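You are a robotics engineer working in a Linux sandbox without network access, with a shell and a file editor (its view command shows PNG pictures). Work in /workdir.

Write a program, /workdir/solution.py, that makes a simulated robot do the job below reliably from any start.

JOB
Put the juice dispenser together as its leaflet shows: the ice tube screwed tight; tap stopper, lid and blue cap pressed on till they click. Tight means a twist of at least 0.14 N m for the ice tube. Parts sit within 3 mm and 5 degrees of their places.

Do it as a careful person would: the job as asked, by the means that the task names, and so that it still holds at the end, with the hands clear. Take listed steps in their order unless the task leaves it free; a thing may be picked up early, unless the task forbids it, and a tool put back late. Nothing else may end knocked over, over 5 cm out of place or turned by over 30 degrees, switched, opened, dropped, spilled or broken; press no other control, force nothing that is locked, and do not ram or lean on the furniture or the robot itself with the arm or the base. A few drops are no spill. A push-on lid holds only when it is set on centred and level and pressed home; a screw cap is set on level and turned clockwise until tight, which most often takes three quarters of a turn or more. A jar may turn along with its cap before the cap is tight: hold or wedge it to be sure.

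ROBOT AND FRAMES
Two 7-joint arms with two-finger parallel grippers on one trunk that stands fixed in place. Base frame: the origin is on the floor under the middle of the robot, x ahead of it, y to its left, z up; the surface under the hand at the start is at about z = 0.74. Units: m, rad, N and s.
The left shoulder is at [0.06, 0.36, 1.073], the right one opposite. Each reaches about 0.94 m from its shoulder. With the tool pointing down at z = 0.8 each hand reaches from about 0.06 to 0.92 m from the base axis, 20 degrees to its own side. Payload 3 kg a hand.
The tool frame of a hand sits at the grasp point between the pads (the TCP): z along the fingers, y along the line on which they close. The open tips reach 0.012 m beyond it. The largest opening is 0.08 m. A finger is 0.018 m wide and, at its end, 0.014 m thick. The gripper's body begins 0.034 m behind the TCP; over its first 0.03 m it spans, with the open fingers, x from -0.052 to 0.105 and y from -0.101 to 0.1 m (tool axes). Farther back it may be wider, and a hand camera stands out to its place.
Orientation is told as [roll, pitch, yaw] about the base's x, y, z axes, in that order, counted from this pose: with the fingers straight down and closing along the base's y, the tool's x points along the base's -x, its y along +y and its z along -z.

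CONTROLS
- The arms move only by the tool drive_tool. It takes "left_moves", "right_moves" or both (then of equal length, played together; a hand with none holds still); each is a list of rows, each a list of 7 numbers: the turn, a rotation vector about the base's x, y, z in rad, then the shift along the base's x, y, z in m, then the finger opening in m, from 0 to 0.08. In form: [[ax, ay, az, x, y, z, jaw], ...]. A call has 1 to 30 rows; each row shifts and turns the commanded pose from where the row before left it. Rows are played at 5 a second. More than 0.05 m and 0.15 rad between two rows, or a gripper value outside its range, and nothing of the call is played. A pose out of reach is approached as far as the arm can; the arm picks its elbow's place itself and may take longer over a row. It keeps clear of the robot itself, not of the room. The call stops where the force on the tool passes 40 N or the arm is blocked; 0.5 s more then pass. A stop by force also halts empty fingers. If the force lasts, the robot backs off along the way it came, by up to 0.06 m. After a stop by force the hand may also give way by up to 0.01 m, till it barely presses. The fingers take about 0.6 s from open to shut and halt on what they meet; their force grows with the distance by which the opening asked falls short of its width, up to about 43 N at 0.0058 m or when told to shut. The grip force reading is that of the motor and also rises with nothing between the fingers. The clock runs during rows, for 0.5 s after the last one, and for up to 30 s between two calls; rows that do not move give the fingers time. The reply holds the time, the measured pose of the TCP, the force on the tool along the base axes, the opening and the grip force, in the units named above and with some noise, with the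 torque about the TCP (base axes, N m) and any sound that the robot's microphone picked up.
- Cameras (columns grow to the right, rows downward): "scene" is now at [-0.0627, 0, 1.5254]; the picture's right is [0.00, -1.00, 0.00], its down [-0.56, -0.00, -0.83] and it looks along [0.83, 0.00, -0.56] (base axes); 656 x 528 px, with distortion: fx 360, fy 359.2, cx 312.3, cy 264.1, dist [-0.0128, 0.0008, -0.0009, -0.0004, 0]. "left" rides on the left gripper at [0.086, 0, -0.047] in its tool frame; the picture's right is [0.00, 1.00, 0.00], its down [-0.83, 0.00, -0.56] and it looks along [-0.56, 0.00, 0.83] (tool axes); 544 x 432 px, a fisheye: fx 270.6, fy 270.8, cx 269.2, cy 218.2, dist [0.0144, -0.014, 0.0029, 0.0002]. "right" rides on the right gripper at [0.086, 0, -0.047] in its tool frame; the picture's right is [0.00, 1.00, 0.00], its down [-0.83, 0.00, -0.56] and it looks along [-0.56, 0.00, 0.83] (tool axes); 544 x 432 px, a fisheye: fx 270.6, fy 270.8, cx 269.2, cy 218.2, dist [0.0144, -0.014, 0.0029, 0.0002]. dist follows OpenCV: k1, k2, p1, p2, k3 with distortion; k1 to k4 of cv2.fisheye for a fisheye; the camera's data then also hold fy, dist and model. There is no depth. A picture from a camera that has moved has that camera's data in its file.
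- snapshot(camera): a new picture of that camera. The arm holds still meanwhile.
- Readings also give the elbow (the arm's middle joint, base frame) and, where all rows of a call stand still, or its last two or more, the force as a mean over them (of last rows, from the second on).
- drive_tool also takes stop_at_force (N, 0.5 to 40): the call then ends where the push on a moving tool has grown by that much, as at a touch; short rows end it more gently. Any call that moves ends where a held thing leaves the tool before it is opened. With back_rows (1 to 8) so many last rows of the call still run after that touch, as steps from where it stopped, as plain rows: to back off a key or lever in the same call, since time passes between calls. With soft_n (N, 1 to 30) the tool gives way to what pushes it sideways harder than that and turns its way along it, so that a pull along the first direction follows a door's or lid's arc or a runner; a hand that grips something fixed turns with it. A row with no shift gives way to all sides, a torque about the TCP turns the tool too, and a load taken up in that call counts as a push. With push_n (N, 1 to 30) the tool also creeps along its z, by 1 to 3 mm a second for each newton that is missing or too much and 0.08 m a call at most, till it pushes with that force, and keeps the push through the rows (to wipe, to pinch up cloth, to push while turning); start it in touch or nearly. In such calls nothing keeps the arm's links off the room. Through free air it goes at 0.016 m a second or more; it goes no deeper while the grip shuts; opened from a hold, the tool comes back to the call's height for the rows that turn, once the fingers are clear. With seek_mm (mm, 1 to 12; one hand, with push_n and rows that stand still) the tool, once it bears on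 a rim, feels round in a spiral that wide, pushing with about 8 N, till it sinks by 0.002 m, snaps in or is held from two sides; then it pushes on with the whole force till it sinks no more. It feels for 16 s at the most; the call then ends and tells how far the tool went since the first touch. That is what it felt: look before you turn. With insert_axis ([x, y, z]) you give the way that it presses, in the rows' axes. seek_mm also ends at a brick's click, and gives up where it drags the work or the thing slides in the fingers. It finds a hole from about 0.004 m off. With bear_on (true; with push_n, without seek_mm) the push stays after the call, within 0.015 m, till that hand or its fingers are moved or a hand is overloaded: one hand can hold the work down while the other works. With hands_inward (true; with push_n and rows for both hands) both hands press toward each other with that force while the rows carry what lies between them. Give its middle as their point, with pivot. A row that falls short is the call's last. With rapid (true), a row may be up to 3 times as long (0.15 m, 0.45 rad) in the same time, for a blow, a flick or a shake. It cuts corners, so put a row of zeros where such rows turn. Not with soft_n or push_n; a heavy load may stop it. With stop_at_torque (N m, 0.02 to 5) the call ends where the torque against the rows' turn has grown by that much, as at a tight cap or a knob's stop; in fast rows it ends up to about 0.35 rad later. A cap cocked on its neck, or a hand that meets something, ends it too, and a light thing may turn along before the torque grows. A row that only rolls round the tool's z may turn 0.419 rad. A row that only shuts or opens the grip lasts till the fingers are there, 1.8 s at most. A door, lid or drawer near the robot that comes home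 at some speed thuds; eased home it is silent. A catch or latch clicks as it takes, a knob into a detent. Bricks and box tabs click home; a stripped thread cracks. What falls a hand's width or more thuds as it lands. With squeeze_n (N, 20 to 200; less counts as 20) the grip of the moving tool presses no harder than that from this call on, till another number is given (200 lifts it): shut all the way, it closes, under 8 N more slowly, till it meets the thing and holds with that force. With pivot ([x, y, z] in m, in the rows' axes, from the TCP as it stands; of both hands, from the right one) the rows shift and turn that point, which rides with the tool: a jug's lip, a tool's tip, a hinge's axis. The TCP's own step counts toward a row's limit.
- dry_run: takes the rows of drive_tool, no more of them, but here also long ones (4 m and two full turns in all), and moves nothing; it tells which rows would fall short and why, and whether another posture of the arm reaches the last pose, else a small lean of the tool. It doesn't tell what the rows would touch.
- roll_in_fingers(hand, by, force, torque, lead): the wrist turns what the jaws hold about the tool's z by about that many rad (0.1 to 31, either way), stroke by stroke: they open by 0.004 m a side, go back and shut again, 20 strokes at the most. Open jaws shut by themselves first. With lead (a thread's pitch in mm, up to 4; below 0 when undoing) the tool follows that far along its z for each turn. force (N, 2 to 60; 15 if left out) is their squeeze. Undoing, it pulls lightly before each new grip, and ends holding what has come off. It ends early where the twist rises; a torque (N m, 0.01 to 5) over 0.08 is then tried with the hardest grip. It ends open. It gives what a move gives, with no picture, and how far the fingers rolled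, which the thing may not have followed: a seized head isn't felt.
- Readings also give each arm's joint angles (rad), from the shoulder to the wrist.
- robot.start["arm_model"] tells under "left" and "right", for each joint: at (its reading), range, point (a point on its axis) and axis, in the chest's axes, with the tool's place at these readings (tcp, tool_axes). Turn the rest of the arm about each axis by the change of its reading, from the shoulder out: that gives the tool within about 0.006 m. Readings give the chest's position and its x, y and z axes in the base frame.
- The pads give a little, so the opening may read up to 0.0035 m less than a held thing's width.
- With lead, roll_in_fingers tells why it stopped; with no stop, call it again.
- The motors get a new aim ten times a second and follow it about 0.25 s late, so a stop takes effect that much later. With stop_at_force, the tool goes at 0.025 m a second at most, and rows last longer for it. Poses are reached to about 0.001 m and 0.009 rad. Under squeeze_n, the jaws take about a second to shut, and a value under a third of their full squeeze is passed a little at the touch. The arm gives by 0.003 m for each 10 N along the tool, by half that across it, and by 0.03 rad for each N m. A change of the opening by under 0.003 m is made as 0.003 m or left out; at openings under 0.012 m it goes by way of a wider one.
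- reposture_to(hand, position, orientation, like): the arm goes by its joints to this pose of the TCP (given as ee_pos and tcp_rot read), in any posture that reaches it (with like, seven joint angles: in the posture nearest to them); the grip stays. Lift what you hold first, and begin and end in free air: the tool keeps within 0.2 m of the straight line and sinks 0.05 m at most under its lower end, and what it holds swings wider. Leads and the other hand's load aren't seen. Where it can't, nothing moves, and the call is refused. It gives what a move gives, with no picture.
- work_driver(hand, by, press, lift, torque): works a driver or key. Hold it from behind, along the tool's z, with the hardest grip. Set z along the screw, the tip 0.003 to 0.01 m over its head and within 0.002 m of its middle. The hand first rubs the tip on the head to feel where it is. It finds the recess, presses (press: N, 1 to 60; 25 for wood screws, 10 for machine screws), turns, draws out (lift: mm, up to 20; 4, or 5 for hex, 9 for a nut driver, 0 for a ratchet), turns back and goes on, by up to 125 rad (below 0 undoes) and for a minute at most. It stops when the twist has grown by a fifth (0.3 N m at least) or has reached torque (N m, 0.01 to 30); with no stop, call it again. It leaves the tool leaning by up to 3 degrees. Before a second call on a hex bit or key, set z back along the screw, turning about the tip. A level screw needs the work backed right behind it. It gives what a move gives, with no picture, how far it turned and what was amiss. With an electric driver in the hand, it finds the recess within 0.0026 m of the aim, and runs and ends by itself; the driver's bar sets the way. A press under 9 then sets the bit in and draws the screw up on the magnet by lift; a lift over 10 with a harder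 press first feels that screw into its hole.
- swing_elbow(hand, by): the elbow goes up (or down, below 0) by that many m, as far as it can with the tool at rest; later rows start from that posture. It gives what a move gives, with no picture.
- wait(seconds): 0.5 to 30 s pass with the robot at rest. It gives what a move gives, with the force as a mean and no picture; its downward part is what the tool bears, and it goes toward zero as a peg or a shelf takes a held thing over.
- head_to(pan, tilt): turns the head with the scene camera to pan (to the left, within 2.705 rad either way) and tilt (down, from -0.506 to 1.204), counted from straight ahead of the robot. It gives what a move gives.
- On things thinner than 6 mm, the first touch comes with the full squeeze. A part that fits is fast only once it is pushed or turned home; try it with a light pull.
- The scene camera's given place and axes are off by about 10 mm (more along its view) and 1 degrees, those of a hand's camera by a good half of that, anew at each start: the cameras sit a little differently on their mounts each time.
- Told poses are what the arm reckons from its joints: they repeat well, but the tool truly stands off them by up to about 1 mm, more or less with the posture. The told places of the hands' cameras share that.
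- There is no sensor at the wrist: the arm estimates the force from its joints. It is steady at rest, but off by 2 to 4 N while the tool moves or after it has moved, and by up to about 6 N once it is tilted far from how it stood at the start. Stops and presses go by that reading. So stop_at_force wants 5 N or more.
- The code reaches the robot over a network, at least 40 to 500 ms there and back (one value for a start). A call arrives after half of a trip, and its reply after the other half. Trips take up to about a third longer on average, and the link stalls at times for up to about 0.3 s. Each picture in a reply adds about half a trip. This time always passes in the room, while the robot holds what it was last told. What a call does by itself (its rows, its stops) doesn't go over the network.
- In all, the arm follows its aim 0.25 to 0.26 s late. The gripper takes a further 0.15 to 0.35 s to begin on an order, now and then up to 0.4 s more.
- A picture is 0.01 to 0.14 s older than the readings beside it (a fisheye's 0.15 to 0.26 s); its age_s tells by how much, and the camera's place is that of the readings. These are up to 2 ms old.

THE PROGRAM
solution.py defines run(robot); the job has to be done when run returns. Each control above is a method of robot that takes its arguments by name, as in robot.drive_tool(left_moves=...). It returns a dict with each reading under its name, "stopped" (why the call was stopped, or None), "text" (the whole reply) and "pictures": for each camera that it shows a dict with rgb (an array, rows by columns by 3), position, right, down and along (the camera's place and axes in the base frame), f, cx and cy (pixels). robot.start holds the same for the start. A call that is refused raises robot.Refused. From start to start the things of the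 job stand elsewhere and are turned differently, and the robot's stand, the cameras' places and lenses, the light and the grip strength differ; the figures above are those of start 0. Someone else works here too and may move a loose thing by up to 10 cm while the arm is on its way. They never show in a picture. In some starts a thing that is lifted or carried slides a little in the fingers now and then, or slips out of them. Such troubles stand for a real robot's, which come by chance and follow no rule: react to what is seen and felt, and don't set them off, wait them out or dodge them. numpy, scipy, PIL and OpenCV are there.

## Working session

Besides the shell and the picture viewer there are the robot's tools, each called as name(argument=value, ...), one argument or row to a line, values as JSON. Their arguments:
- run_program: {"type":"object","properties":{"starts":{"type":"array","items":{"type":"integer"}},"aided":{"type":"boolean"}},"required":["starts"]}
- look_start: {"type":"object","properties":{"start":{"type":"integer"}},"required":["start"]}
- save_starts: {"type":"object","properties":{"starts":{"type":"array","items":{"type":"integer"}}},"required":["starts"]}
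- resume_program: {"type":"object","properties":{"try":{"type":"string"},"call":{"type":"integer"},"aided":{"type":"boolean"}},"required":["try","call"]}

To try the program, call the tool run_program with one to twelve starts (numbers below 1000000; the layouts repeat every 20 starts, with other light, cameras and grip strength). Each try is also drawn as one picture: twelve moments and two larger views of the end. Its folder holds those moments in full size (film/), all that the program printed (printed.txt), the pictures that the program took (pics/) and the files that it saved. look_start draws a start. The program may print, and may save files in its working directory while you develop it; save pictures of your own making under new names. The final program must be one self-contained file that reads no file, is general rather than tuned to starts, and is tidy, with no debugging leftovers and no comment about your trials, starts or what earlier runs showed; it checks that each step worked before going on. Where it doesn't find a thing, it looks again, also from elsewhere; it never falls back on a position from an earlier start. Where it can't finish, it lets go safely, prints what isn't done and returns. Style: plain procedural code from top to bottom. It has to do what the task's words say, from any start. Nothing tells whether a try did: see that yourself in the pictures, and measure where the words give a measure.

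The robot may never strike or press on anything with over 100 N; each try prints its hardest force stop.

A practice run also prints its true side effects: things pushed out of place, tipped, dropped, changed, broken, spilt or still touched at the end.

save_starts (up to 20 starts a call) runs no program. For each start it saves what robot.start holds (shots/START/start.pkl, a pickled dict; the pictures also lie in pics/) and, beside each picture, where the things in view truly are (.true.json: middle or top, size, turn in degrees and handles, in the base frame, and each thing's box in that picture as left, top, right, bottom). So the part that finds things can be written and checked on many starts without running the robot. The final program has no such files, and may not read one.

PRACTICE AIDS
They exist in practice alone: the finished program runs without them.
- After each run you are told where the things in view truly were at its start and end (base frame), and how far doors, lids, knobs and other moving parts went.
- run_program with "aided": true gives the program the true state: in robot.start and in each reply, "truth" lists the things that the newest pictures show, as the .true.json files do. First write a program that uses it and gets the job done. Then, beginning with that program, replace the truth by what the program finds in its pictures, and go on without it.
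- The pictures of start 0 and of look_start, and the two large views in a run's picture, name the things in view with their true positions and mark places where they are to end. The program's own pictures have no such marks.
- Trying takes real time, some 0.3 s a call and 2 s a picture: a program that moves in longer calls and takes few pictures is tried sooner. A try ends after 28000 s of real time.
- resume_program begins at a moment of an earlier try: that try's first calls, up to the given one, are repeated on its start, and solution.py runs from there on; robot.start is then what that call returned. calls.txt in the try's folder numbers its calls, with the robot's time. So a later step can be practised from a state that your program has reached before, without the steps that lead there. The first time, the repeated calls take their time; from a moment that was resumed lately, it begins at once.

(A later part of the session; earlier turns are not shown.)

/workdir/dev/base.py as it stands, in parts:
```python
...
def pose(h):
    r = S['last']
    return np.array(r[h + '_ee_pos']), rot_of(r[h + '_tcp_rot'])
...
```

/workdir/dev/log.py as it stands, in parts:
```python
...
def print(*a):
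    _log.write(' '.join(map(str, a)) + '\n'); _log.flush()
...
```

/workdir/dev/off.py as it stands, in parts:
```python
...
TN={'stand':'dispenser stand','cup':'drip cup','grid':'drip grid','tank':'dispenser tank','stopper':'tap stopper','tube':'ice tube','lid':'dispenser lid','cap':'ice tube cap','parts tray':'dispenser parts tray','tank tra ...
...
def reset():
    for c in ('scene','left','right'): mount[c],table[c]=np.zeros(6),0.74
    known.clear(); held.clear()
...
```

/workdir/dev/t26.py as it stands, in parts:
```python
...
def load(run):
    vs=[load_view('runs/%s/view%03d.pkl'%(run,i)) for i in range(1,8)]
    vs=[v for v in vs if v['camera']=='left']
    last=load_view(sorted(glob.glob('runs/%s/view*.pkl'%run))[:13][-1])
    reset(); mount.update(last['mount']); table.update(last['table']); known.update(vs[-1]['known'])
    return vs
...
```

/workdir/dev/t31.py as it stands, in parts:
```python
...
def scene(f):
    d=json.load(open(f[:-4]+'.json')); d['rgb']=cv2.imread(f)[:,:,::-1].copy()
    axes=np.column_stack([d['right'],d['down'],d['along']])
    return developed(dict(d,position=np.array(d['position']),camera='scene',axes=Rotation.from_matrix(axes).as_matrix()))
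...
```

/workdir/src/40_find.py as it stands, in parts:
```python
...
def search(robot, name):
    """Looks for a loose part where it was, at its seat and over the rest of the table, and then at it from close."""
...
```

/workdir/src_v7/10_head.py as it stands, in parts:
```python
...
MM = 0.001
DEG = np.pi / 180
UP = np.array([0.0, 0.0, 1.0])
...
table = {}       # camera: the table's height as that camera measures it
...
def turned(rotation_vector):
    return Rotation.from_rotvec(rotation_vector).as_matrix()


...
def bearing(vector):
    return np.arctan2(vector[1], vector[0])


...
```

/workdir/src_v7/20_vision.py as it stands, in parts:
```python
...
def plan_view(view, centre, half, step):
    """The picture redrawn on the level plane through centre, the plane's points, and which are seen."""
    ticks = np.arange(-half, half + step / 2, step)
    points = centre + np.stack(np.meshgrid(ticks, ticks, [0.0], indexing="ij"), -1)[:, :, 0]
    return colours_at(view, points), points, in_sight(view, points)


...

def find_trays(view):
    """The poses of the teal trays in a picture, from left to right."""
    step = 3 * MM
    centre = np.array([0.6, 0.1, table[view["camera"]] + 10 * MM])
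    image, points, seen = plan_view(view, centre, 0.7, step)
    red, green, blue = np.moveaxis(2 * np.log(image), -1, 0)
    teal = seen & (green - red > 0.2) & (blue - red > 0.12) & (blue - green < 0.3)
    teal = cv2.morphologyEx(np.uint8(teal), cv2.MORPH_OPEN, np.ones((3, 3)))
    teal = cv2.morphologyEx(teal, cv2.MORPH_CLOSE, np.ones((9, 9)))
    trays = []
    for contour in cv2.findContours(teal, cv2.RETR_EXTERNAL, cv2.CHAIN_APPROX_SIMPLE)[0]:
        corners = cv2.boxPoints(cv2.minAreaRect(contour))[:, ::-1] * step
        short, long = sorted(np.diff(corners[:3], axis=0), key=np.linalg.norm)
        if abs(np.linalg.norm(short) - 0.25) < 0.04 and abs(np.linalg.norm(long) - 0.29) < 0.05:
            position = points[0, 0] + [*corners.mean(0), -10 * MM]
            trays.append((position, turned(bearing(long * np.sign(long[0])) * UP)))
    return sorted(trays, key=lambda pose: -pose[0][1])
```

View /workdir/dev/a.png

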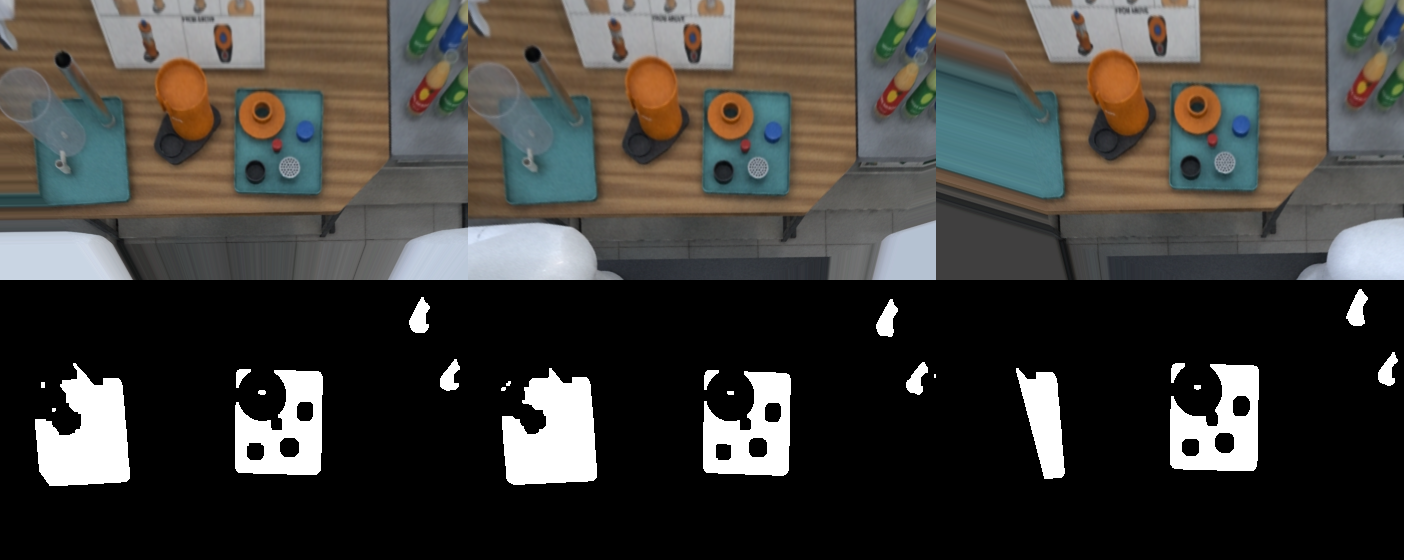

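```bash
cd /workdir && cp -r src src_v7b && python3 - <<'EOF'
import re
p='src/20_vision.py'; s=open(p).read()
i=s.index('def find_trays(view):')
s=s[:i]+'''def find_trays(view):
    """The poses of the trays in a picture, from left to right: where an outline of their size has teal only inside."""
    image, points, seen = plan_view(view, np.array([0.6, 0.1, table[view["camera"]] + 10 * MM]), 0.7, 4 * MM)
    red, green, blue = np.moveaxis(2 * np.log(image), -1, 0)
    teal = np.float32(seen & (green - red > 0.2) & (blue - red > 0.12) & (blue - green < 0.3))
    x, y = np.mgrid[-240:241:4, -240:241:4]
    angles, scores = np.arange(-90, 90, 2) * DEG, []
    for angle in angles:
        along, across = abs(x * np.cos(angle) + y * np.sin(angle)), abs(y * np.cos(angle) - x * np.sin(angle))
        beyond = np.maximum(along - 145, across - 125)
        inside, around = np.exp(beyond / 40) * (beyond < 0), np.exp(-beyond / 15) * (beyond > 0)
        scores.append(cv2.filter2D(teal, -1, inside / inside.sum() - around / around.sum()))
    score, facing = cv2.GaussianBlur(np.max(scores, 0), (0, 0), 1.5), angles[np.argmax(scores, 0)]
    peaks = (score == maximum_filter(score, 101)) & (score > 0.4)
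    trays = [(place - 10 * MM * UP, turned(angle * UP)) for place, angle in zip(points[peaks], facing[peaks])]
    trace("trays", None, None, scores=score[peaks])
    return sorted(trays, key=lambda pose: -pose[0][1])
'''
open(p,'w').write(s)
EOF
cat > dev/t32.py <<'EOF'
exec(open('dev/t31.py').read().split("if __name__")[0])
import re,os
old={}; exec(compile(''.join(open(f).read() for f in sorted(glob.glob('src_v7b/*.py'))),'old','exec'),old); old['mount']=mount; old['table']=table
last={}
def trace(*a,**k): last.update(k)
reset(); print(open(glob.glob('shots/4/**/*scene*.true.json',recursive=True)[0]).read()[:600])
def truth(n):
    T=[]
    for f in glob.glob('shots/%d/**/*.true.json'%(n%20),recursive=True):
        t=json.load(open(f)); T+=t if isinstance(t,list) else t.get('things',[])
    return T
done=set()
for d in sorted(glob.glob('runs/*_start*'),reverse=True):
    n=int(re.search(r'start(\d+)',d)[1])
    fs=sorted(glob.glob(d+'/pics/*_scene.png'))[1:]
    if n in done or not fs: continue
    done.add(n); T=truth(n)
    for f in fs[:5 if n==2035 else 1]:
        v=scene(f); t0=time.process_time(); new=find_trays(v); dt=time.process_time()-t0; o=old['find_trays'](v); out=[]
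        for res in (new,o):
            r=[]
            for name,p in zip(('tank tray','parts tray'),res if len(res)==2 else []):
                t=[e for e in T if e['name']==TN[name]]
                if t: r+=[*((p[0][:2]-t[0]['centre'][:2])/MM),np.degrees(bearing(p[1][:,0]))-(t[0]['yaw']+90)]
            out.append(np.round(r).astype(int))
        print(n,last['scores'],out[0],out[1],'%.1fs'%dt)
EOF
python3 dev/t32.py > dev/o1.txt 2>&1; head -c 1200 dev/o1.txt; echo; tail -n +30 dev/o1.txt | wc -l
```

```text
{"time_s": 0.0, "things": [{"name": "dispenser stand", "centre": [0.445, 0.05, 0.808], "size": [0.132, 0.202, 0.137], "yaw": 64.0, "tilt": 0, "foot_top_z": [0.74, 0.877], "box": [306, 244, 366, 313]}, {"name": "drip cup", "centre": [0.403, -0.154, 0.754], "size": [0.058, 0.058, 0.02], "yaw": -92.0, "tilt": 0, "foot_top_z": [0.744, 0.764], "box": [398, 290, 420, 311]}, {"name": "drip grid", "centre": [0.403, -0.249, 0.773], "size": [0.058, 0.058, 0.011], "yaw": -92.0, "tilt": 0, "foot_top_z": [0.768, 0.779], "box": [435, 292, 457, 311]}, {"name": "dispenser tank", "centre": [0.522, 0.366, 0.811
2035 [0.55 0.46] [-16  57 -88  15  27   2] [] 0.6s
2035 [0.57 0.48] [-12  61 -88  15  27   2] [] 0.5s
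2035 [0.45] [] [] 0.5s
2035 [0.56 0.5 ] [-20  49 -88  11  23   2] [] 0.5s
2035 [0.56 0.45] [  0  65 -88   7  27  90] [] 0.6s
2034 [0.62 0.58] [-13   4   0  -9  -2   0] [-8  3  0 -9 -2  1] 0.6s
2033 [0.57 0.6 ] [0 8 0] [2 7 0] 0.5s
2032 [0.64 0.58] [3 3 0] [3 2 0] 0.6s
2031 [0.58 0.62] [-5 22  0  0 20  1] [ 0 25  1  2 21  1] 0.5s
2030 [0.6  0.66] [ 2 15 -2 -8 19 -2] [ 8 15 -1 -8 19  0] 0.5s
2029 [0.62 0.56] [-6  1  0  1 -2  2] [ 4  4  0  4 -1  1] 0.6s
2028 [0.55 0.59] [-1  1  2 -3  2  2] [ 4  
106
```

```bash
cd /workdir && cp src_v7b/20_vision.py src/20_vision.py && python3 - <<'EOF'
p='src/20_vision.py'; s=open(p).read()
i=s.index('def find_trays(view):')
s=s[:i]+'''def find_trays(view):
    """The poses of the two teal trays in a picture, from left to right; fewer where they are not wholly seen."""
    step = 3 * MM
    centre = np.array([0.6, 0.1, table[view["camera"]] + 10 * MM])
    image, points, seen = plan_view(view, centre, 0.7, step)
    red, green, blue = np.moveaxis(2 * np.log(image), -1, 0)
    teal = seen & (green - red > 0.2) & (blue - red > 0.12) & (blue - green < 0.3)
    teal = cv2.morphologyEx(np.uint8(teal), cv2.MORPH_OPEN, np.ones((3, 3)))
    teal = cv2.morphologyEx(teal, cv2.MORPH_CLOSE, np.ones((9, 9)))
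    trays = []
    for contour in cv2.findContours(teal, cv2.RETR_EXTERNAL, cv2.CHAIN_APPROX_SIMPLE)[0]:
        # What stands on a tray leaves holes in its patch, and what mirrors it adds narrow spurs.
        patch = cv2.morphologyEx(cv2.fillPoly(0 * teal, [contour], 1), cv2.MORPH_OPEN,
                                 cv2.getStructuringElement(cv2.MORPH_ELLIPSE, (19, 19)))
        corners = cv2.boxPoints(cv2.minAreaRect(np.argwhere(patch))) * step
        short, long = sorted(np.diff(corners[:3], axis=0), key=np.linalg.norm)
        if abs(np.linalg.norm(short) - 0.25) < 0.06 and abs(np.linalg.norm(long) - 0.29) < 0.07:
            position = points[0, 0] + [*corners.mean(0), -10 * MM]
            trays.append((position, turned(bearing(long * np.sign(long[0])) * UP)))
            trace("tray", None, None, sizes=(np.linalg.norm(short), np.linalg.norm(long)))
    return sorted(trays, key=lambda pose: -pose[0][1])
'''
open(p,'w').write(s)
EOF
cat > dev/t32.py <<'EOF'
exec(open('dev/t31.py').read().split("if __name__")[0])
import re,os
old={}; exec(compile(''.join(open(f).read() for f in sorted(glob.glob('src_v7b/*.py'))),'old','exec'),old); old['mount']=mount; old['table']=table
sizes=[]
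def trace(*a,**k): sizes.append(k['sizes'])
reset()
def truth(n):
    T=[]
    for f in glob.glob('shots/%d/**/*.true.json'%(n%20),recursive=True): T+=json.load(open(f))['things']
    return T
done=set(); E=[[],[]]; miss=[0,0]; N=0
for d in sorted(glob.glob('runs/*_start*'),reverse=True):
    n=int(re.search(r'start(\d+)',d)[1])
    fs=sorted(glob.glob(d+'/pics/*_scene.png'))[1:]
    if n in done or not fs: continue
    done.add(n); T=truth(n)
    for f in fs[:5 if n==2035 else 1]:
        v=scene(f); new=find_trays(v); o=old['find_trays'](v); out=[]; N+=1
        for k,res in enumerate((new,o)):
            r=[]; miss[k]+=len(res)!=2
            for name,p in zip(('tank tray','parts tray'),res if len(res)==2 else []):
                t=[e for e in T if e['name']==TN[name]]
                if t: e=[*((p[0][:2]-t[0]['centre'][:2])/MM),np.degrees(bearing(p[1][:,0]))-(t[0]['yaw']+90)]; r+=e; E[k].append(e)
            out.append(np.round(r).astype(int))
        if n==2035 or len(new)!=2 or abs(out[0]).max()>30 or abs(out[0][2::3]).max()>3: print(f,out[0],out[1])
print(N,'pictures, missed (new, old)',miss)
for e in E: print('sd',np.std(e,0),'max',abs(np.array(e)).max(0))
print('sizes',np.min(sizes,0),np.max(sizes,0))
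EOF
python3 dev/t32.py
```

```text
runs/053_start2035/pics/009_scene.png [20 60  3 27 25  1] []
runs/053_start2035/pics/012_scene.png [23 62  2 23 25  1] []
runs/053_start2035/pics/015_scene.png [] []
runs/053_start2035/pics/018_scene.png [13 52  2 15 22  1] []
runs/053_start2035/pics/021_scene.png [40 70  2 39 27  1] []
runs/053_start2026/pics/010_scene.png [52  8  0 46 -5  0] [58  8  0 48 -5 -1]
runs/050_start329/pics/009_scene.png [38  9  0 34  2  0] [45  9  0 34  2  0]
runs/034_start248/pics/009_scene.png [25 31  0 22 15  0] [36 31  0 22 15  0]
runs/033_start237/pics/008_scene.png [17 32  3 24 15  1] [24 32  2 24 15  1]
runs/032_start228/pics/010_scene.png [28 40  0 15 30  0] [39 40  0 17 30  0]
runs/032_start225/pics/010_scene.png [-15 -42   0 -11 -30   0] [-13 -43   0 -11 -30   0]
runs/031_start204/pics/009_scene.png [-11 -32   0  -7 -15   0] [ -9 -32   0  -7 -15   0]
runs/026_start4/pics/008_scene.png [ 14 -38  -1  14 -34  -1] [ 22 -38  -1  15 -34  -1]
runs/023_start21/pics/007_scene.png [41 27  0 32 12 -1] [54 30  0 32 12 -1]
134 pictures, missed (new, old) [1, 12]
sd [14.57 15.55  0.74] max [51.58 70.12  3.  ]
sd [15.58 13.47  0.7 ] max [57.64 42.54  2.12]
sizes [0.24 0.28] [0.28 0.33]
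```

```bash
cd /workdir && cat src/50_job.py
```

```text
# ---------------------------------------------------------------- the steps of the job

def swing_stand(robot, middle, shift, turn):
    """Tips the gripped end of the stand up, draws the stand along, turns it about its middle and lets it down."""
    hand = "left"
    start, stand = tool(hand), known["stand"]
    lifted = [(start[0] + share * 12 * MM * UP, start[1]) for share in (0, 0.33, 0.67, 1, 1)]
    shifted = [(lifted[-1][0] + share * shift, start[1]) for share in np.linspace(0, 1, 9)]
    swung = [nudged(shifted[-1], np.array([0, 0, 0, 0, 0, angle]), (middle + shift, np.eye(3)))
             for angle in np.linspace(0, turn, 2 + int(abs(turn) / 0.09))]
    drive(robot, hand, steps_along(lifted + shifted + swung), stop_at_force=20)
    if readings[hand + "_opening"] > 3 * MM:
        position, axes = tool(hand)
        onward = axes @ start[1].T @ unit((start[0] - middle) * [1, 1, 0])
        down = position + (position[2] - start[0][2]) * (1.2 * onward - UP), axes
        drive(robot, hand, steps_along(path_between(hand, tool(hand), down, 4 * MM)), stop_at_force=20)
    position, axes = combined(tool(hand), relative(start, stand))
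    note_place("stand", (position, turned(bearing(axes[:, 0]) * UP)))


def move_stand(robot, middle, grip, shift, turn):
    """Measures the stand from close and, unless it has moved, shifts and turns it by a grip and measures it anew."""
    hand, (place, across, width) = "left", grip
    facing, easy = bearing(known["stand"][1][:, 0]), easy_heading(hand, middle)
    heading = min(across * DEG + np.pi * np.arange(-3, 4), key=lambda angle: abs(facing + angle + turn / 2 - easy))
    grasp = np.array(place) * MM, pointing(heading)
    position, axes = combined(known["stand"], grasp)
    park(robot, "right")
    jaw[hand] = 0.05
    travel(robot, hand, position + 0.09 * UP, axes)
    if not seen_again(look(robot, hand), "stand"):
        search_built(robot, hand, "stand")
    position, axes = combined(known["stand"], grasp)
    if not is_at(hand, position + 0.09 * UP, axes, 6):
        return
    move(robot, hand, position + 0.03 * UP, axes)
    if not feel(robot, hand, position, axes, 5 * MM, 8):
        set_jaw(robot, hand, 0, squeeze_n=200)
    if abs(readings[hand + "_opening"] / MM - width) < 3:
        swing_stand(robot, middle, shift, turn)
    set_jaw(robot, hand, 0.05)
    rise(robot, hand, 0.06)
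    if not seen_again(view_from(robot, hand, known["stand"][0] + 0.08 * UP, 0, 0, 0.25, 0.95), "stand"):
        search_built(robot, hand, "stand")


def turn_stand(robot):
    """Sets the stand between the trays with its tap side toward the robot, where both hands can work at it.

    It is always drawn by the end that leads: pushed along with one end up, it would wedge on the table.
    """
    for _ in range(8):
        position, ahead = known["stand"][0], known["stand"][1][:, 0]
        middle, gap = position + 35 * MM * ahead, middle_of_trays()
        shift = np.array([max(np.clip(middle[0], 0.48, 0.62), gap[0] - 0.05), gap[1], middle[2]]) - middle
        turn, backward = wrapped(-160 * DEG - bearing(ahead)), max(-shift @ ahead, 0)
        if abs(turn + 5 * DEG) < 20 * DEG and np.linalg.norm(shift) < 0.05:
            return
        rest = shift + backward * ahead
        if backward > 0.03 and np.linalg.norm(rest) < 0.025:
            move_stand(robot, middle, REAR_RIM, shift - rest, 0)
        else:
            move_stand(robot, middle, FORK, rest, 0 if backward > 0.03 else turn)
    raise RuntimeError("the stand could not be turned")


def grasp_at(name, pose, heading, tilt, tips):
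    """The tool's pose that grips a part; the tank is taken by its wall, the others across their middle."""
    height = (tips + 12 * np.cos(tilt) + 9 * np.sin(tilt)) * MM
    if name == "tank":
        return combined(pose, (np.array([0, -59.7 * MM, height]), pointing(np.pi) @ turned([3 * DEG, 0, 0])))
    lean = Rotation.align_vectors([pose[1][:, 2]], [UP])[0].as_matrix()
    return pose[0] + height * pose[1][:, 2], lean @ pointing(heading, tilt)


def working_heading(name):
    """The heading of the hand as it sets a part in: from the tap's side, as straight as there is room for."""
    part, seat = PARTS[name], seat_of(name)
    if not part["peek"][0]:
        return bearing(seat[0] - shoulder(part["hand"])) * (part["hand"] == "right")

    def room(heading):
        pose = grasp_at(name, seat, heading, part["tilts"][0] * DEG, part["tips"][0])
        return min(clearance(part["hand"], *pose, part["opening"] * MM, (name, "stand", *placed)), 5 * MM)

    return max(bearing(-seat[1][:, 0]) + np.array([0, -10, 10, -20, 20]) * DEG, key=room)


def top_grip(robot, name, tilts):
    """The tool's pose, in the part's frame, that takes it by its top with one of the tilts; None without room."""
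    part, seat = PARTS[name], seat_of(name)
    hand, opening = part["hand"], part["opening"] * MM
    over_seat = seat[0] + (part["lead_in"] + 12) * MM * UP, seat[1]
    outward, at_seat = bearing(known[name][0] - shoulder(hand)), working_heading(name)

    def stations(choice):
        position, axes = grasp_at(name, known[name], *choice)
        return (position + 0.07 * UP, axes), (position, axes), grasp_at(name, over_seat, at_seat, *choice[1:])

    def room(choice):
        grasp = stations(choice)[1]
        floor = over_floor(hand, *grasp, opening) / MM
        return min(clearance(hand, *grasp, opening, (name, name + "'s peg")) / MM, 8 + 3 * floor)

    def cost(choice):
        heading, tilt, tips = choice
        reach, gap = [overreach(hand, *pose) / MM for pose in stations(choice)], room(choice)
        cramped = max(-370 - min(reach), 0) / 30
        return (3 * max(*reach, 0) + cramped - min(gap, 8) - 3 * min(gap, 2)
                + abs(heading - outward / 2) + 3 * tilt + 10 * max(tilt - 0.9, 0) + tips)

    swings = range(-100, 131, 10)
    if lean_of(known[name]) > 5 * DEG:
        swings, tilts = range(-135, 225, 3), tilts + part.get("if_fallen", [])
    choices = [(outward + swing * DEG, tilt * DEG, tips) for swing in swings for tilt in tilts for tips in part["tips"]]
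    choices.sort(key=cost)
    if room(choices[0]) < -2 or stations(choices[0])[1][1][2, 2] > -0.5:
        return None
    for choice in choices[:8] + choices[:1]:
        above, grasp, setting = stations(choice)
        if can_follow(robot, hand, [*route(hand, tool(hand), above), grasp, *route(hand, grasp, setting)]):
            break
    trace("grasp", None, None, how=np.array(choice) / [DEG, DEG, 1], room=room(choice), reach=overreach(hand, *grasp) / MM)
    return relative(known[name], grasp)


def poses_on_tray(hand, name, grip, opening):
    """The tool's poses that stand a part on the tray, as (awkwardness, pose), the best first.

    The part goes on its own place or, where it is held by its underside, upside down on a flat one that is free.
    """
    position, axes = home[name]
    if grip[1][2, 2] > 0.5:
        position = home["lid" if name in ("lid", "cap") else "cup"][0] + rims_of(name)[:, 2].max() * UP
        axes = FINGERS_DOWN
    turns = range(-40, 41, 10) if name in FACING else range(0, 360, 15)
    poses = [combined((position, turned(turn * DEG * UP) @ axes), grip) for turn in turns]
    return sorted(((awkwardness(hand, name, pose, opening), pose) for pose in poses), key=lambda each: each[0])


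def spare_grip(robot, hand, name):
    """The tool's pose, in the part's frame, that best takes a part which has fallen over; None if none does."""
    radius, height, width, least, most = SPARE_GRIPS[name]
    opening = (width + 16) * MM
    level = bearing(np.cross(known[name][1][:, 2], UP) @ known[name][1])
    choices = []
    for around in level + np.arange(0, 360, 15) * DEG:
        for lean in np.outer(np.arange(least, most + 1, 5), (DEG, -DEG)).flat:
            for heading in (around - np.pi / 2, around + np.pi / 2)[:2 if radius else 1]:
                grip = (radius * toward(around) + height * UP) * MM, pointing(heading, lean)
                position, axes = combined(known[name], grip)
                if axes[2, 2] < -0.6:
                    short = np.clip((MM - over_floor(hand, position, axes, opening)) / -axes[2, 2], 0, 12 * MM)
                    pose = position - short * axes[:, 2], axes
                    askew = 0 if radius else abs(axes[2, 1])
                    cost = awkwardness(hand, name, pose, opening) + 0.3 * short / MM + 8 * askew
                    choices.append((cost, relative(known[name], pose)))
    choices = sorted(choices, key=lambda choice: choice[0])[:60]
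    if name in TALL:
        choices.sort(key=lambda choice: choice[0] + poses_on_tray(hand, name, choice[1], opening)[0][0])
    for cost, grip in choices[:10]:
        position, axes = combined(known[name], grip)
        before = position - 0.07 * axes[:, 2], axes
        trace("spare", hand, None, cost=cost, at=position / MM, z=axes[:, 2] * 10, floor=over_floor(hand, position, axes, opening) / MM, room=clearance(hand, position, axes, opening, (name, name + "'s peg")) / MM) if grip is choices[0][1] or cost < 25 else 0
        way = [*route(hand, tool(hand), before), (position, axes), raised(hand, (position, axes), 1.0)]
        if cost < 25 and can_follow(robot, hand, way):
            return grip
    return None


def drag(robot, hand, name, headings, tilt, shift):
    """Sets the shut fingertips on a part's highest spot and shifts it under a light push; False without room."""
    rims = rims_of(name, known[name])
    top = rims[rims[:, 2] > rims[:, 2].max() - 2 * MM].mean(0)
    poses = [grasp_at("", (top, np.eye(3)), heading, tilt, 0) for heading in headings]
    position, axes = min(poses, key=lambda pose: awkwardness(hand, name, pose, 0))
    if awkwardness(hand, name, (position, axes), 0) > 25:
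        return False
    make_ready(robot, hand)
    set_jaw(robot, hand, 0, squeeze_n=200)
    travel(robot, hand, position + 0.03 * UP, axes)
    if feel(robot, hand, position - 0.025 * UP, axes, 3 * MM, 5):
        drive(robot, hand, [[0, 0, 0, *shift / 12]] * 12, push_n=6, insert_axis=[0, 0, -1])
    draw_back(robot, hand)
    in_vain.append((position, axes))
    return True


def nudge_in(robot, name):
    """Drags the grid, which lies askew on the cup, toward its place so that it drops in; False without room."""
    off = (seat_of(name)[0] - known[name][0]) * [1, 1, 0]
    headings = working_heading(name) + np.array([-10, 0, 10]) * DEG
    return drag(robot, PARTS[name]["hand"], name, headings, PARTS[name]["tilts"][0] * DEG, off + 3 * MM * unit(off))


def drag_free(robot, name):
    """Drags a part that no hand can get round into the open."""
    hand, rims, loose = PARTS[name]["hand"], rims_of(name, known[name]), set(PARTS) - {*placed, *TALL} | {name}

    def openness(shift):
        """Loose parts in the way are pushed along; the tray's rim and all else must be kept off."""
        return np.prod([np.clip(gap_to_things(rims + share * shift, 0, apart_from), least, 15 * MM)
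                        for share in (0.2, 0.5, 1) for apart_from, least in ((loose, MM / 10), ([name], 3 * MM))])

    headings = easy_heading(hand, known[name][0]) + np.arange(-120, 121, 15) * DEG
    drag(robot, hand, name, headings, 0, max(0.05 * toward(np.arange(0, 360, 15) * DEG), key=openness))


def holds(hand):
    return hand in held and abs(readings[hand + "_opening"] / MM - held[hand]["width"]) < 2


def close_on(robot, hand, name, grip, width, tries):
    """Feels its way over the last stretch to a part and grips it; the fingertips may touch down just before."""
    position, axes = combined(known[name], grip)
    if feel(robot, hand, position, axes, 5 * MM, 8):
        if not is_at(hand, position, axes, 3):
            raise RuntimeError(f"the hand touched something on its way to the {name}")
        move(robot, hand, tool(hand)[0] - 1.5 * MM * axes[:, 2], axes)
    pose = relative(tool(hand), known[name])
    set_jaw(robot, hand, 0, squeeze_n=PARTS[name]["squeeze"])
    trace("shut", None, None, opening=readings[hand + "_opening"] / MM)
    if abs(readings[hand + "_opening"] / MM - width) > min(2.5, width / 2):
        raise RuntimeError(f"the fingers did not close on the {name}")
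    held[hand] = dict(name=name, pose=pose, width=readings[hand + "_opening"] / MM, tries=tries)


def make_ready(robot, hand):
    park(robot, OTHER[hand])
    if is_twisted(hand):
        park(robot, hand)


def choose_grip(robot, name):
    """The hand, grip, width and opening that take a part as it lies, and how many tries at its seat that is good for.

    A grip with no tries only serves to stand the part on the tray or to turn it over.
    """
    part = PARTS[name]
    make_ready(robot, part["hand"])
    for tilts, tries in ((part["tilts"], 2), ([0, 15], 0))[:1 if name in TALL else 2]:
        if grip := top_grip(robot, name, tilts):
            return part["hand"], grip, part["width"], part["opening"], tries
    for hand in ("left", "right")[:1 if name in TALL else 2]:
        make_ready(robot, hand)
        if grip := spare_grip(robot, hand, name):
            return hand, grip, SPARE_GRIPS[name][2], SPARE_GRIPS[name][2] + 16, 0
    drag_free(robot, name)
    raise RuntimeError(f"the {name} lay where no hand could get round it")


def confirm(robot, name):
    """Counts a part as placed if a picture shows it level in its place."""
    view, turn = look(robot, PARTS[name]["hand"]), 5 * (name in FACING)
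    known[name] = seat_of(name)
    measure_seat(view, name)
    seat = known[name] = seat_of(name)
    pose = refitted(view, name, (middle_of(name, seat), seat[1]), (2, 2, 2, 1, 1, turn), (8, 8, 7, 14, 14, turn))
    trace("seat", None, None, off=(pose[0] - seat[0]) / MM, turn=turn_between(seat[1], pose[1]) / DEG)
    if not is_there([view], name, pose, 0.65) or np.linalg.norm(pose[0] - seat[0]) > 4 * MM or lean_of(pose) > 4 * DEG:
        raise RuntimeError(f"the {name} is not seen in its place")
    known[name] = seat[0], turned(bearing(pose[1][:, 0]) * UP)
    placed.append(name)


def pick(robot, name):
    """Goes near a part, measures it from there and, unless it has moved, grips it and lifts it."""
    if "tank" not in placed:
        turn_stand(robot)
    if name not in known:
        search(robot, name)
    if name == "grid" and is_near_seat(name, known[name], 25) and nudge_in(robot, name):
        return confirm(robot, name)
    hand, grip, width, opening, tries = choose_grip(robot, name)
    way_out, closing = -grip[1][:, 2], grip[1][:, 1]
    if tries:
        way_out = UP if name == "tank" else unit(np.cross(closing, np.cross(known[name][1][2], closing)))

    def before(distance):
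        return combined(known[name], (grip[0] + distance * way_out, grip[1]))

    jaw[hand] = opening * MM
    travel(robot, hand, *before(0.07))
    if not seen_again(look(robot, hand), name):
        raise RuntimeError(f"the {name} is not where it was")
    if is_at(hand, *before(0.07), 8):
        in_vain.append(before(0))
        move(robot, hand, *before(0.035))
        close_on(robot, hand, name, grip, width, tries)
        in_vain.pop()
        if is_near_seat(name, known[name]):
            draw_back(robot, hand)
        else:
            rise(robot, hand, max(PARTS[name]["lead_in"] + 10, 35) * MM)


def pass_over(robot, name):
    """Turns a part over: the left hand, which holds its underside, gives it to the right one high over the table."""
    part = PARTS[name]
    park(robot, "right")
    park(robot, "left")
    swing_arm(robot, "left", OFFER_AT, OFFER_TURN, PASSING["left"])
    measure_grip(look(robot, "left"))
    across = bearing(held["left"]["pose"][1][1])
    grip = grasp_at(name, (np.zeros(3), np.eye(3)), across, part["tilts"][-1] * DEG, part["tips"][0])
    position, axes = combined(known[name], (grip[0] + 0.12 * UP, grip[1]))
    set_jaw(robot, "right", part["opening"] * MM)
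    swing_arm(robot, "right", position, Rotation.from_matrix(axes @ FINGERS_DOWN).as_euler("xyz"), PASSING["right"])
    move(robot, "right", *combined(known[name], (grip[0] + 0.03 * UP, grip[1])))
    close_on(robot, "right", name, grip, part["width"], 2)
    let_go(robot, "left")
    move(robot, "left", tool("left")[0] - 0.08 * known[name][1][:, 2], tool("left")[1])
    park(robot, "left")
    park(robot, "right")


def set_down(robot, name):
    """Stands the held part on the tray, from where it can be taken anew."""
    hand = next(iter(held))
    make_ready(robot, hand)
    choices = poses_on_tray(hand, name, inverse(held[hand]["pose"]), (held[hand]["width"] + 16) * MM)
    for _, (position, axes) in choices[:8] + choices[:1]:
        if can_follow(robot, hand, [*route(hand, tool(hand), (position + 0.05 * UP, axes)), (position, axes)]):
            break
    goal = combined((position, axes), held[hand]["pose"])
    in_vain.append((position, axes))
    travel(robot, hand, position + 0.05 * UP, axes)
    measure_grip(look(robot, hand))
    position, axes = combined(goal, inverse(held[hand]["pose"]))
    move(robot, hand, position + 0.03 * UP, axes)
    feel(robot, hand, position - 4 * MM * UP, axes, 3 * MM, 6)
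    trace("set down", name, known[name], proud=(known[name][0] - home[name][0]) / MM)
    in_vain.pop()
    let_go(robot, hand)
    known[name] = goal
    move(robot, hand, *raised(hand, (position - 0.05 * axes[:, 2], axes), position[2] + 0.04))
    rise(robot, hand, 0.03)


def tool_over_seat(name, heading, height):
    """The tool's pose that holds the part upright, at height over its place."""
    offset, grip_axes = held[PARTS[name]["hand"]]["pose"]
    position, axes = seat_of(name)
    if name == "tank":
        tool_axes = axes @ grip_axes.T
    else:
        upward = grip_axes[:, 2]
        sideways = unit(np.array([0, 1, 0]) - upward[1] * upward)
        tool_axes = turned(heading * UP) @ np.array([np.cross(sideways, upward), sideways, upward])
    return position + height * UP - tool_axes @ offset, tool_axes


def measure_seat(view, name):
    """Measures what takes a part, and tells whether it is in sight. The clear tank is centred by the stand."""
    if name != "stopper":
        return seen_again(view, PARTS[name]["on"])
    if not seen_again(view, "stand"):
        return False
    tank = seat_of("tank")[0], known["tank"][1]
    known["tank"] = tank[0], fitted([view], "tank", tank, (0, 0, 1.5, 0, 0, 4))[1]
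    return True


def line_up(robot, name):
    """Measures the held part and its place in one picture; tells whether the place is still about where it was."""
    hand, before = PARTS[name]["hand"], seat_of(name)[0]
    view = look(robot, hand)
    if not holds(hand):
        raise RuntimeError(f"the {name} slipped out of the fingers")
    if not measure_grip(view):
        held[hand]["tries"] = 0
        raise RuntimeError(f"the {name} has swung round in the fingers")
    if not measure_seat(view, name):
        draw_back(robot, hand)
        search_built(robot, hand, "stand" if name == "stopper" else PARTS[name]["on"])
        return False
    return np.linalg.norm(seat_of(name)[0] - before) < 10 * MM


def hold_tank(robot):
    """Rests the left fingers on the back of the tank's rim, so that the push on the tap cannot tip it."""
    hand = "left"
    jaw[hand] = 0.0
    rim = np.array([-60.5, 0, 150]) * MM, pointing(np.pi / 2, 25 * DEG)
    position, axes = combined(known["tank"], rim)
    travel(robot, hand, position + 0.025 * UP, axes)
    if not feel(robot, hand, position - 6 * MM * UP, axes, 2 * MM, 6) or not is_at(hand, position, axes, 4):
        raise RuntimeError("the left fingers did not come to rest on the tank's rim")


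def set_in(robot, name):
    """Carries the held part over its place, lines both up and lowers it till it rests."""
    part = PARTS[name]
    hand, (back, sideways, up) = part["hand"], np.array(part["peek"]) * MM
    for _ in range(3):
        heading = working_heading(name)
        position, axes = tool_over_seat(name, heading, up)
        ahead = heading_of(hand, position, axes)
        position = position - back * toward(ahead) + SIDE[hand] * sideways * toward(ahead + np.pi / 2)
        travel(robot, hand, within_reach(hand, position, axes), axes)
        if line_up(robot, name):
            break
    else:
        raise RuntimeError(f"the {part['on']} does not stay where it was seen")
    if name == "stopper":
        hold_tank(robot)
    hover = (part["lead_in"] + 10) * MM
    position, axes = tool_over_seat(name, heading, hover)
    if back:
        move(robot, hand, position - 0.6 * back * toward(ahead), axes)
    else:
        move(robot, hand, *raised(hand, (position, axes), tool(hand)[0][2]))
    move(robot, hand, position, axes)
    if not line_up(robot, name):
        raise RuntimeError(f"the {part['on']} has moved")
    move(robot, hand, *tool_over_seat(name, heading, hover - 7 * MM))
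    feel(robot, hand, *tool_over_seat(name, heading, -6 * MM), 2 * MM, 6)
    trace("lowered", None, None, proud=(known[name][0] - seat_of(name)[0]) / MM, heard=str(heard))
    if not holds(hand) or not -3.5 < (known[name][0] - seat_of(name)[0])[2] / MM < part["play"] + 3:
        raise RuntimeError(f"the {name} did not go into its place")


def clicked():
    return any("snap" in sound or "click" in sound for sound in heard)


def press_home(robot, name):
    """Presses the part straight down, harder each time, till it clicks."""
    hand = PARTS[name]["hand"]
    if name == "stopper":
        drive(robot, "left", [np.zeros(6)] * 8, push_n=15, insert_axis=[0, 0, -1], bear_on=True)
    for force in (27, 30):
        if not clicked():
            drive(robot, hand, [np.zeros(6)] * 20, push_n=force, insert_axis=[0, 0, -1])
    if not clicked():
        pushing = max(readings[hand + "_wrist_force"][2], 0)
        drive(robot, hand, [[0, 0, 0, 0, 0, -0.5 * MM]] * 28, stop_at_force=36 - pushing)
    trace("pressed", None, None, proud=(known[name][0] - seat_of(name)[0]) / MM, force=np.array(readings[hand + "_wrist_force"]), heard=str(heard))
    if not clicked():
        raise RuntimeError(f"the {name} did not click")


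def screw_tight(robot):
    """Turns the tube down its two turns of thread, till the twist has risen; a tube that jams early is undone."""
    grip, rolled = held.pop("left"), 0.0
    for _ in range(2):
        reply = robot.roll_in_fingers(hand="left", by=20, force=20, torque=TIGHT, lead=2)
        stopped, rolled = noted(reply) or "", rolled + abs(reply["fingers rolled"])
        trace("rolled", None, None, rolled=rolled, stopped=stopped, heard=str(heard))
        if "torque" in stopped and rolled > 8:
            return
        if stopped:
            noted(robot.roll_in_fingers(hand="left", by=-rolled - 2, force=40, lead=-2))
            break
    set_jaw(robot, "left", 0)
    held["left"] = grip
    raise RuntimeError("the tube did not screw down tight")


def draw_back(robot, hand):
    """Takes a hand up and away from its work; one that leans also goes back, from under what is over it."""
    position, axes = tool(hand)
    back = -0.06 * axes[:, 2] * [1, 1, 0]
    if np.linalg.norm(back) > 0.02:
        move(robot, hand, position + 0.025 * UP, axes)
        move(robot, hand, position + back + 0.03 * UP, axes)
    move(robot, hand, *raised(hand, (position + back, axes), min(position[2] + 0.08, 1.25)))


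def let_go(robot, hand):
    held.pop(hand, None)
    set_jaw(robot, hand, min(max(readings[hand + "_opening"] + 16 * MM, 32 * MM), 0.08))


def fit_part(robot, name):
    """Sets the held part in, fastens it and checks it."""
    hand = PARTS[name]["hand"]
    held[hand]["tries"] -= 1
    set_in(robot, name)
    if name in PRESSED:
        press_home(robot, name)
    if name == "tube":
        screw_tight(robot)
    let_go(robot, hand)
    if name in (*PRESSED, "tube"):
        known[name] = seat_of(name)
        placed.append(name)
    draw_back(robot, hand)
    if name not in placed:
        confirm(robot, name)


def recover(robot, name):
    """Gets both hands clear after trouble with a part, and finds the part anew unless it is still held."""
    hand = PARTS[name]["hand"]
    noted(robot.wait(seconds=1))
    for each in (hand, OTHER[hand]):
        if each not in parked:
            if not holds(each) and (each in held or jaw[each] == 0):
                let_go(robot, each)
            if not succeeds(robot, draw_back, each):
                park(robot, each)
    make_ready(robot, hand)
    if not held and name not in placed:
        search(robot, name)


def next_step(name):
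    hand = PARTS[name]["hand"]
    if hand not in held:
        return pass_over if held else pick
    return fit_part if held[hand]["tries"] else set_down


def see_through(robot, name):
    """Takes a part's steps till it is in its place, and recovers from trouble; at worst it lays the part down."""
    heard.clear()
    in_vain.clear()
    troubles = 0
    for _ in range(24):
        step = next_step(name) if troubles < 8 else set_down if held else None
        if name in placed or not step:
            break
        if not succeeds(robot, step, name):
            troubles += 1 if succeeds(robot, recover, name) else 3
    return name in placed


def assemble(robot):
    survey_trays(robot)
    for hand, survey in (("left", survey_left), ("right", survey_right)):
        if not any(succeeds(robot, park, hand) and succeeds(robot, survey, swing) for swing in (0, 15, -15, 30, 0)):
            return
    home.update({name: known[name] for name in PARTS})
    for name in PARTS:
        trace("=====", name, None)
        if not see_through(robot, name):
            return


def run(robot):
    readings.update(robot.start)
    for camera in ("scene", *SIDE):
        mount[camera], table[camera] = np.zeros(6), 0.74
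    jaw.update(left=0.08, right=0.08)
    succeeds(robot, assemble)
    for hand in SIDE:
        succeeds(robot, park, hand)
    missing = [name for name in PARTS if name not in placed]
    print("Not done: " + ", ".join(missing) + "." if missing else "The dispenser is put together.")
```

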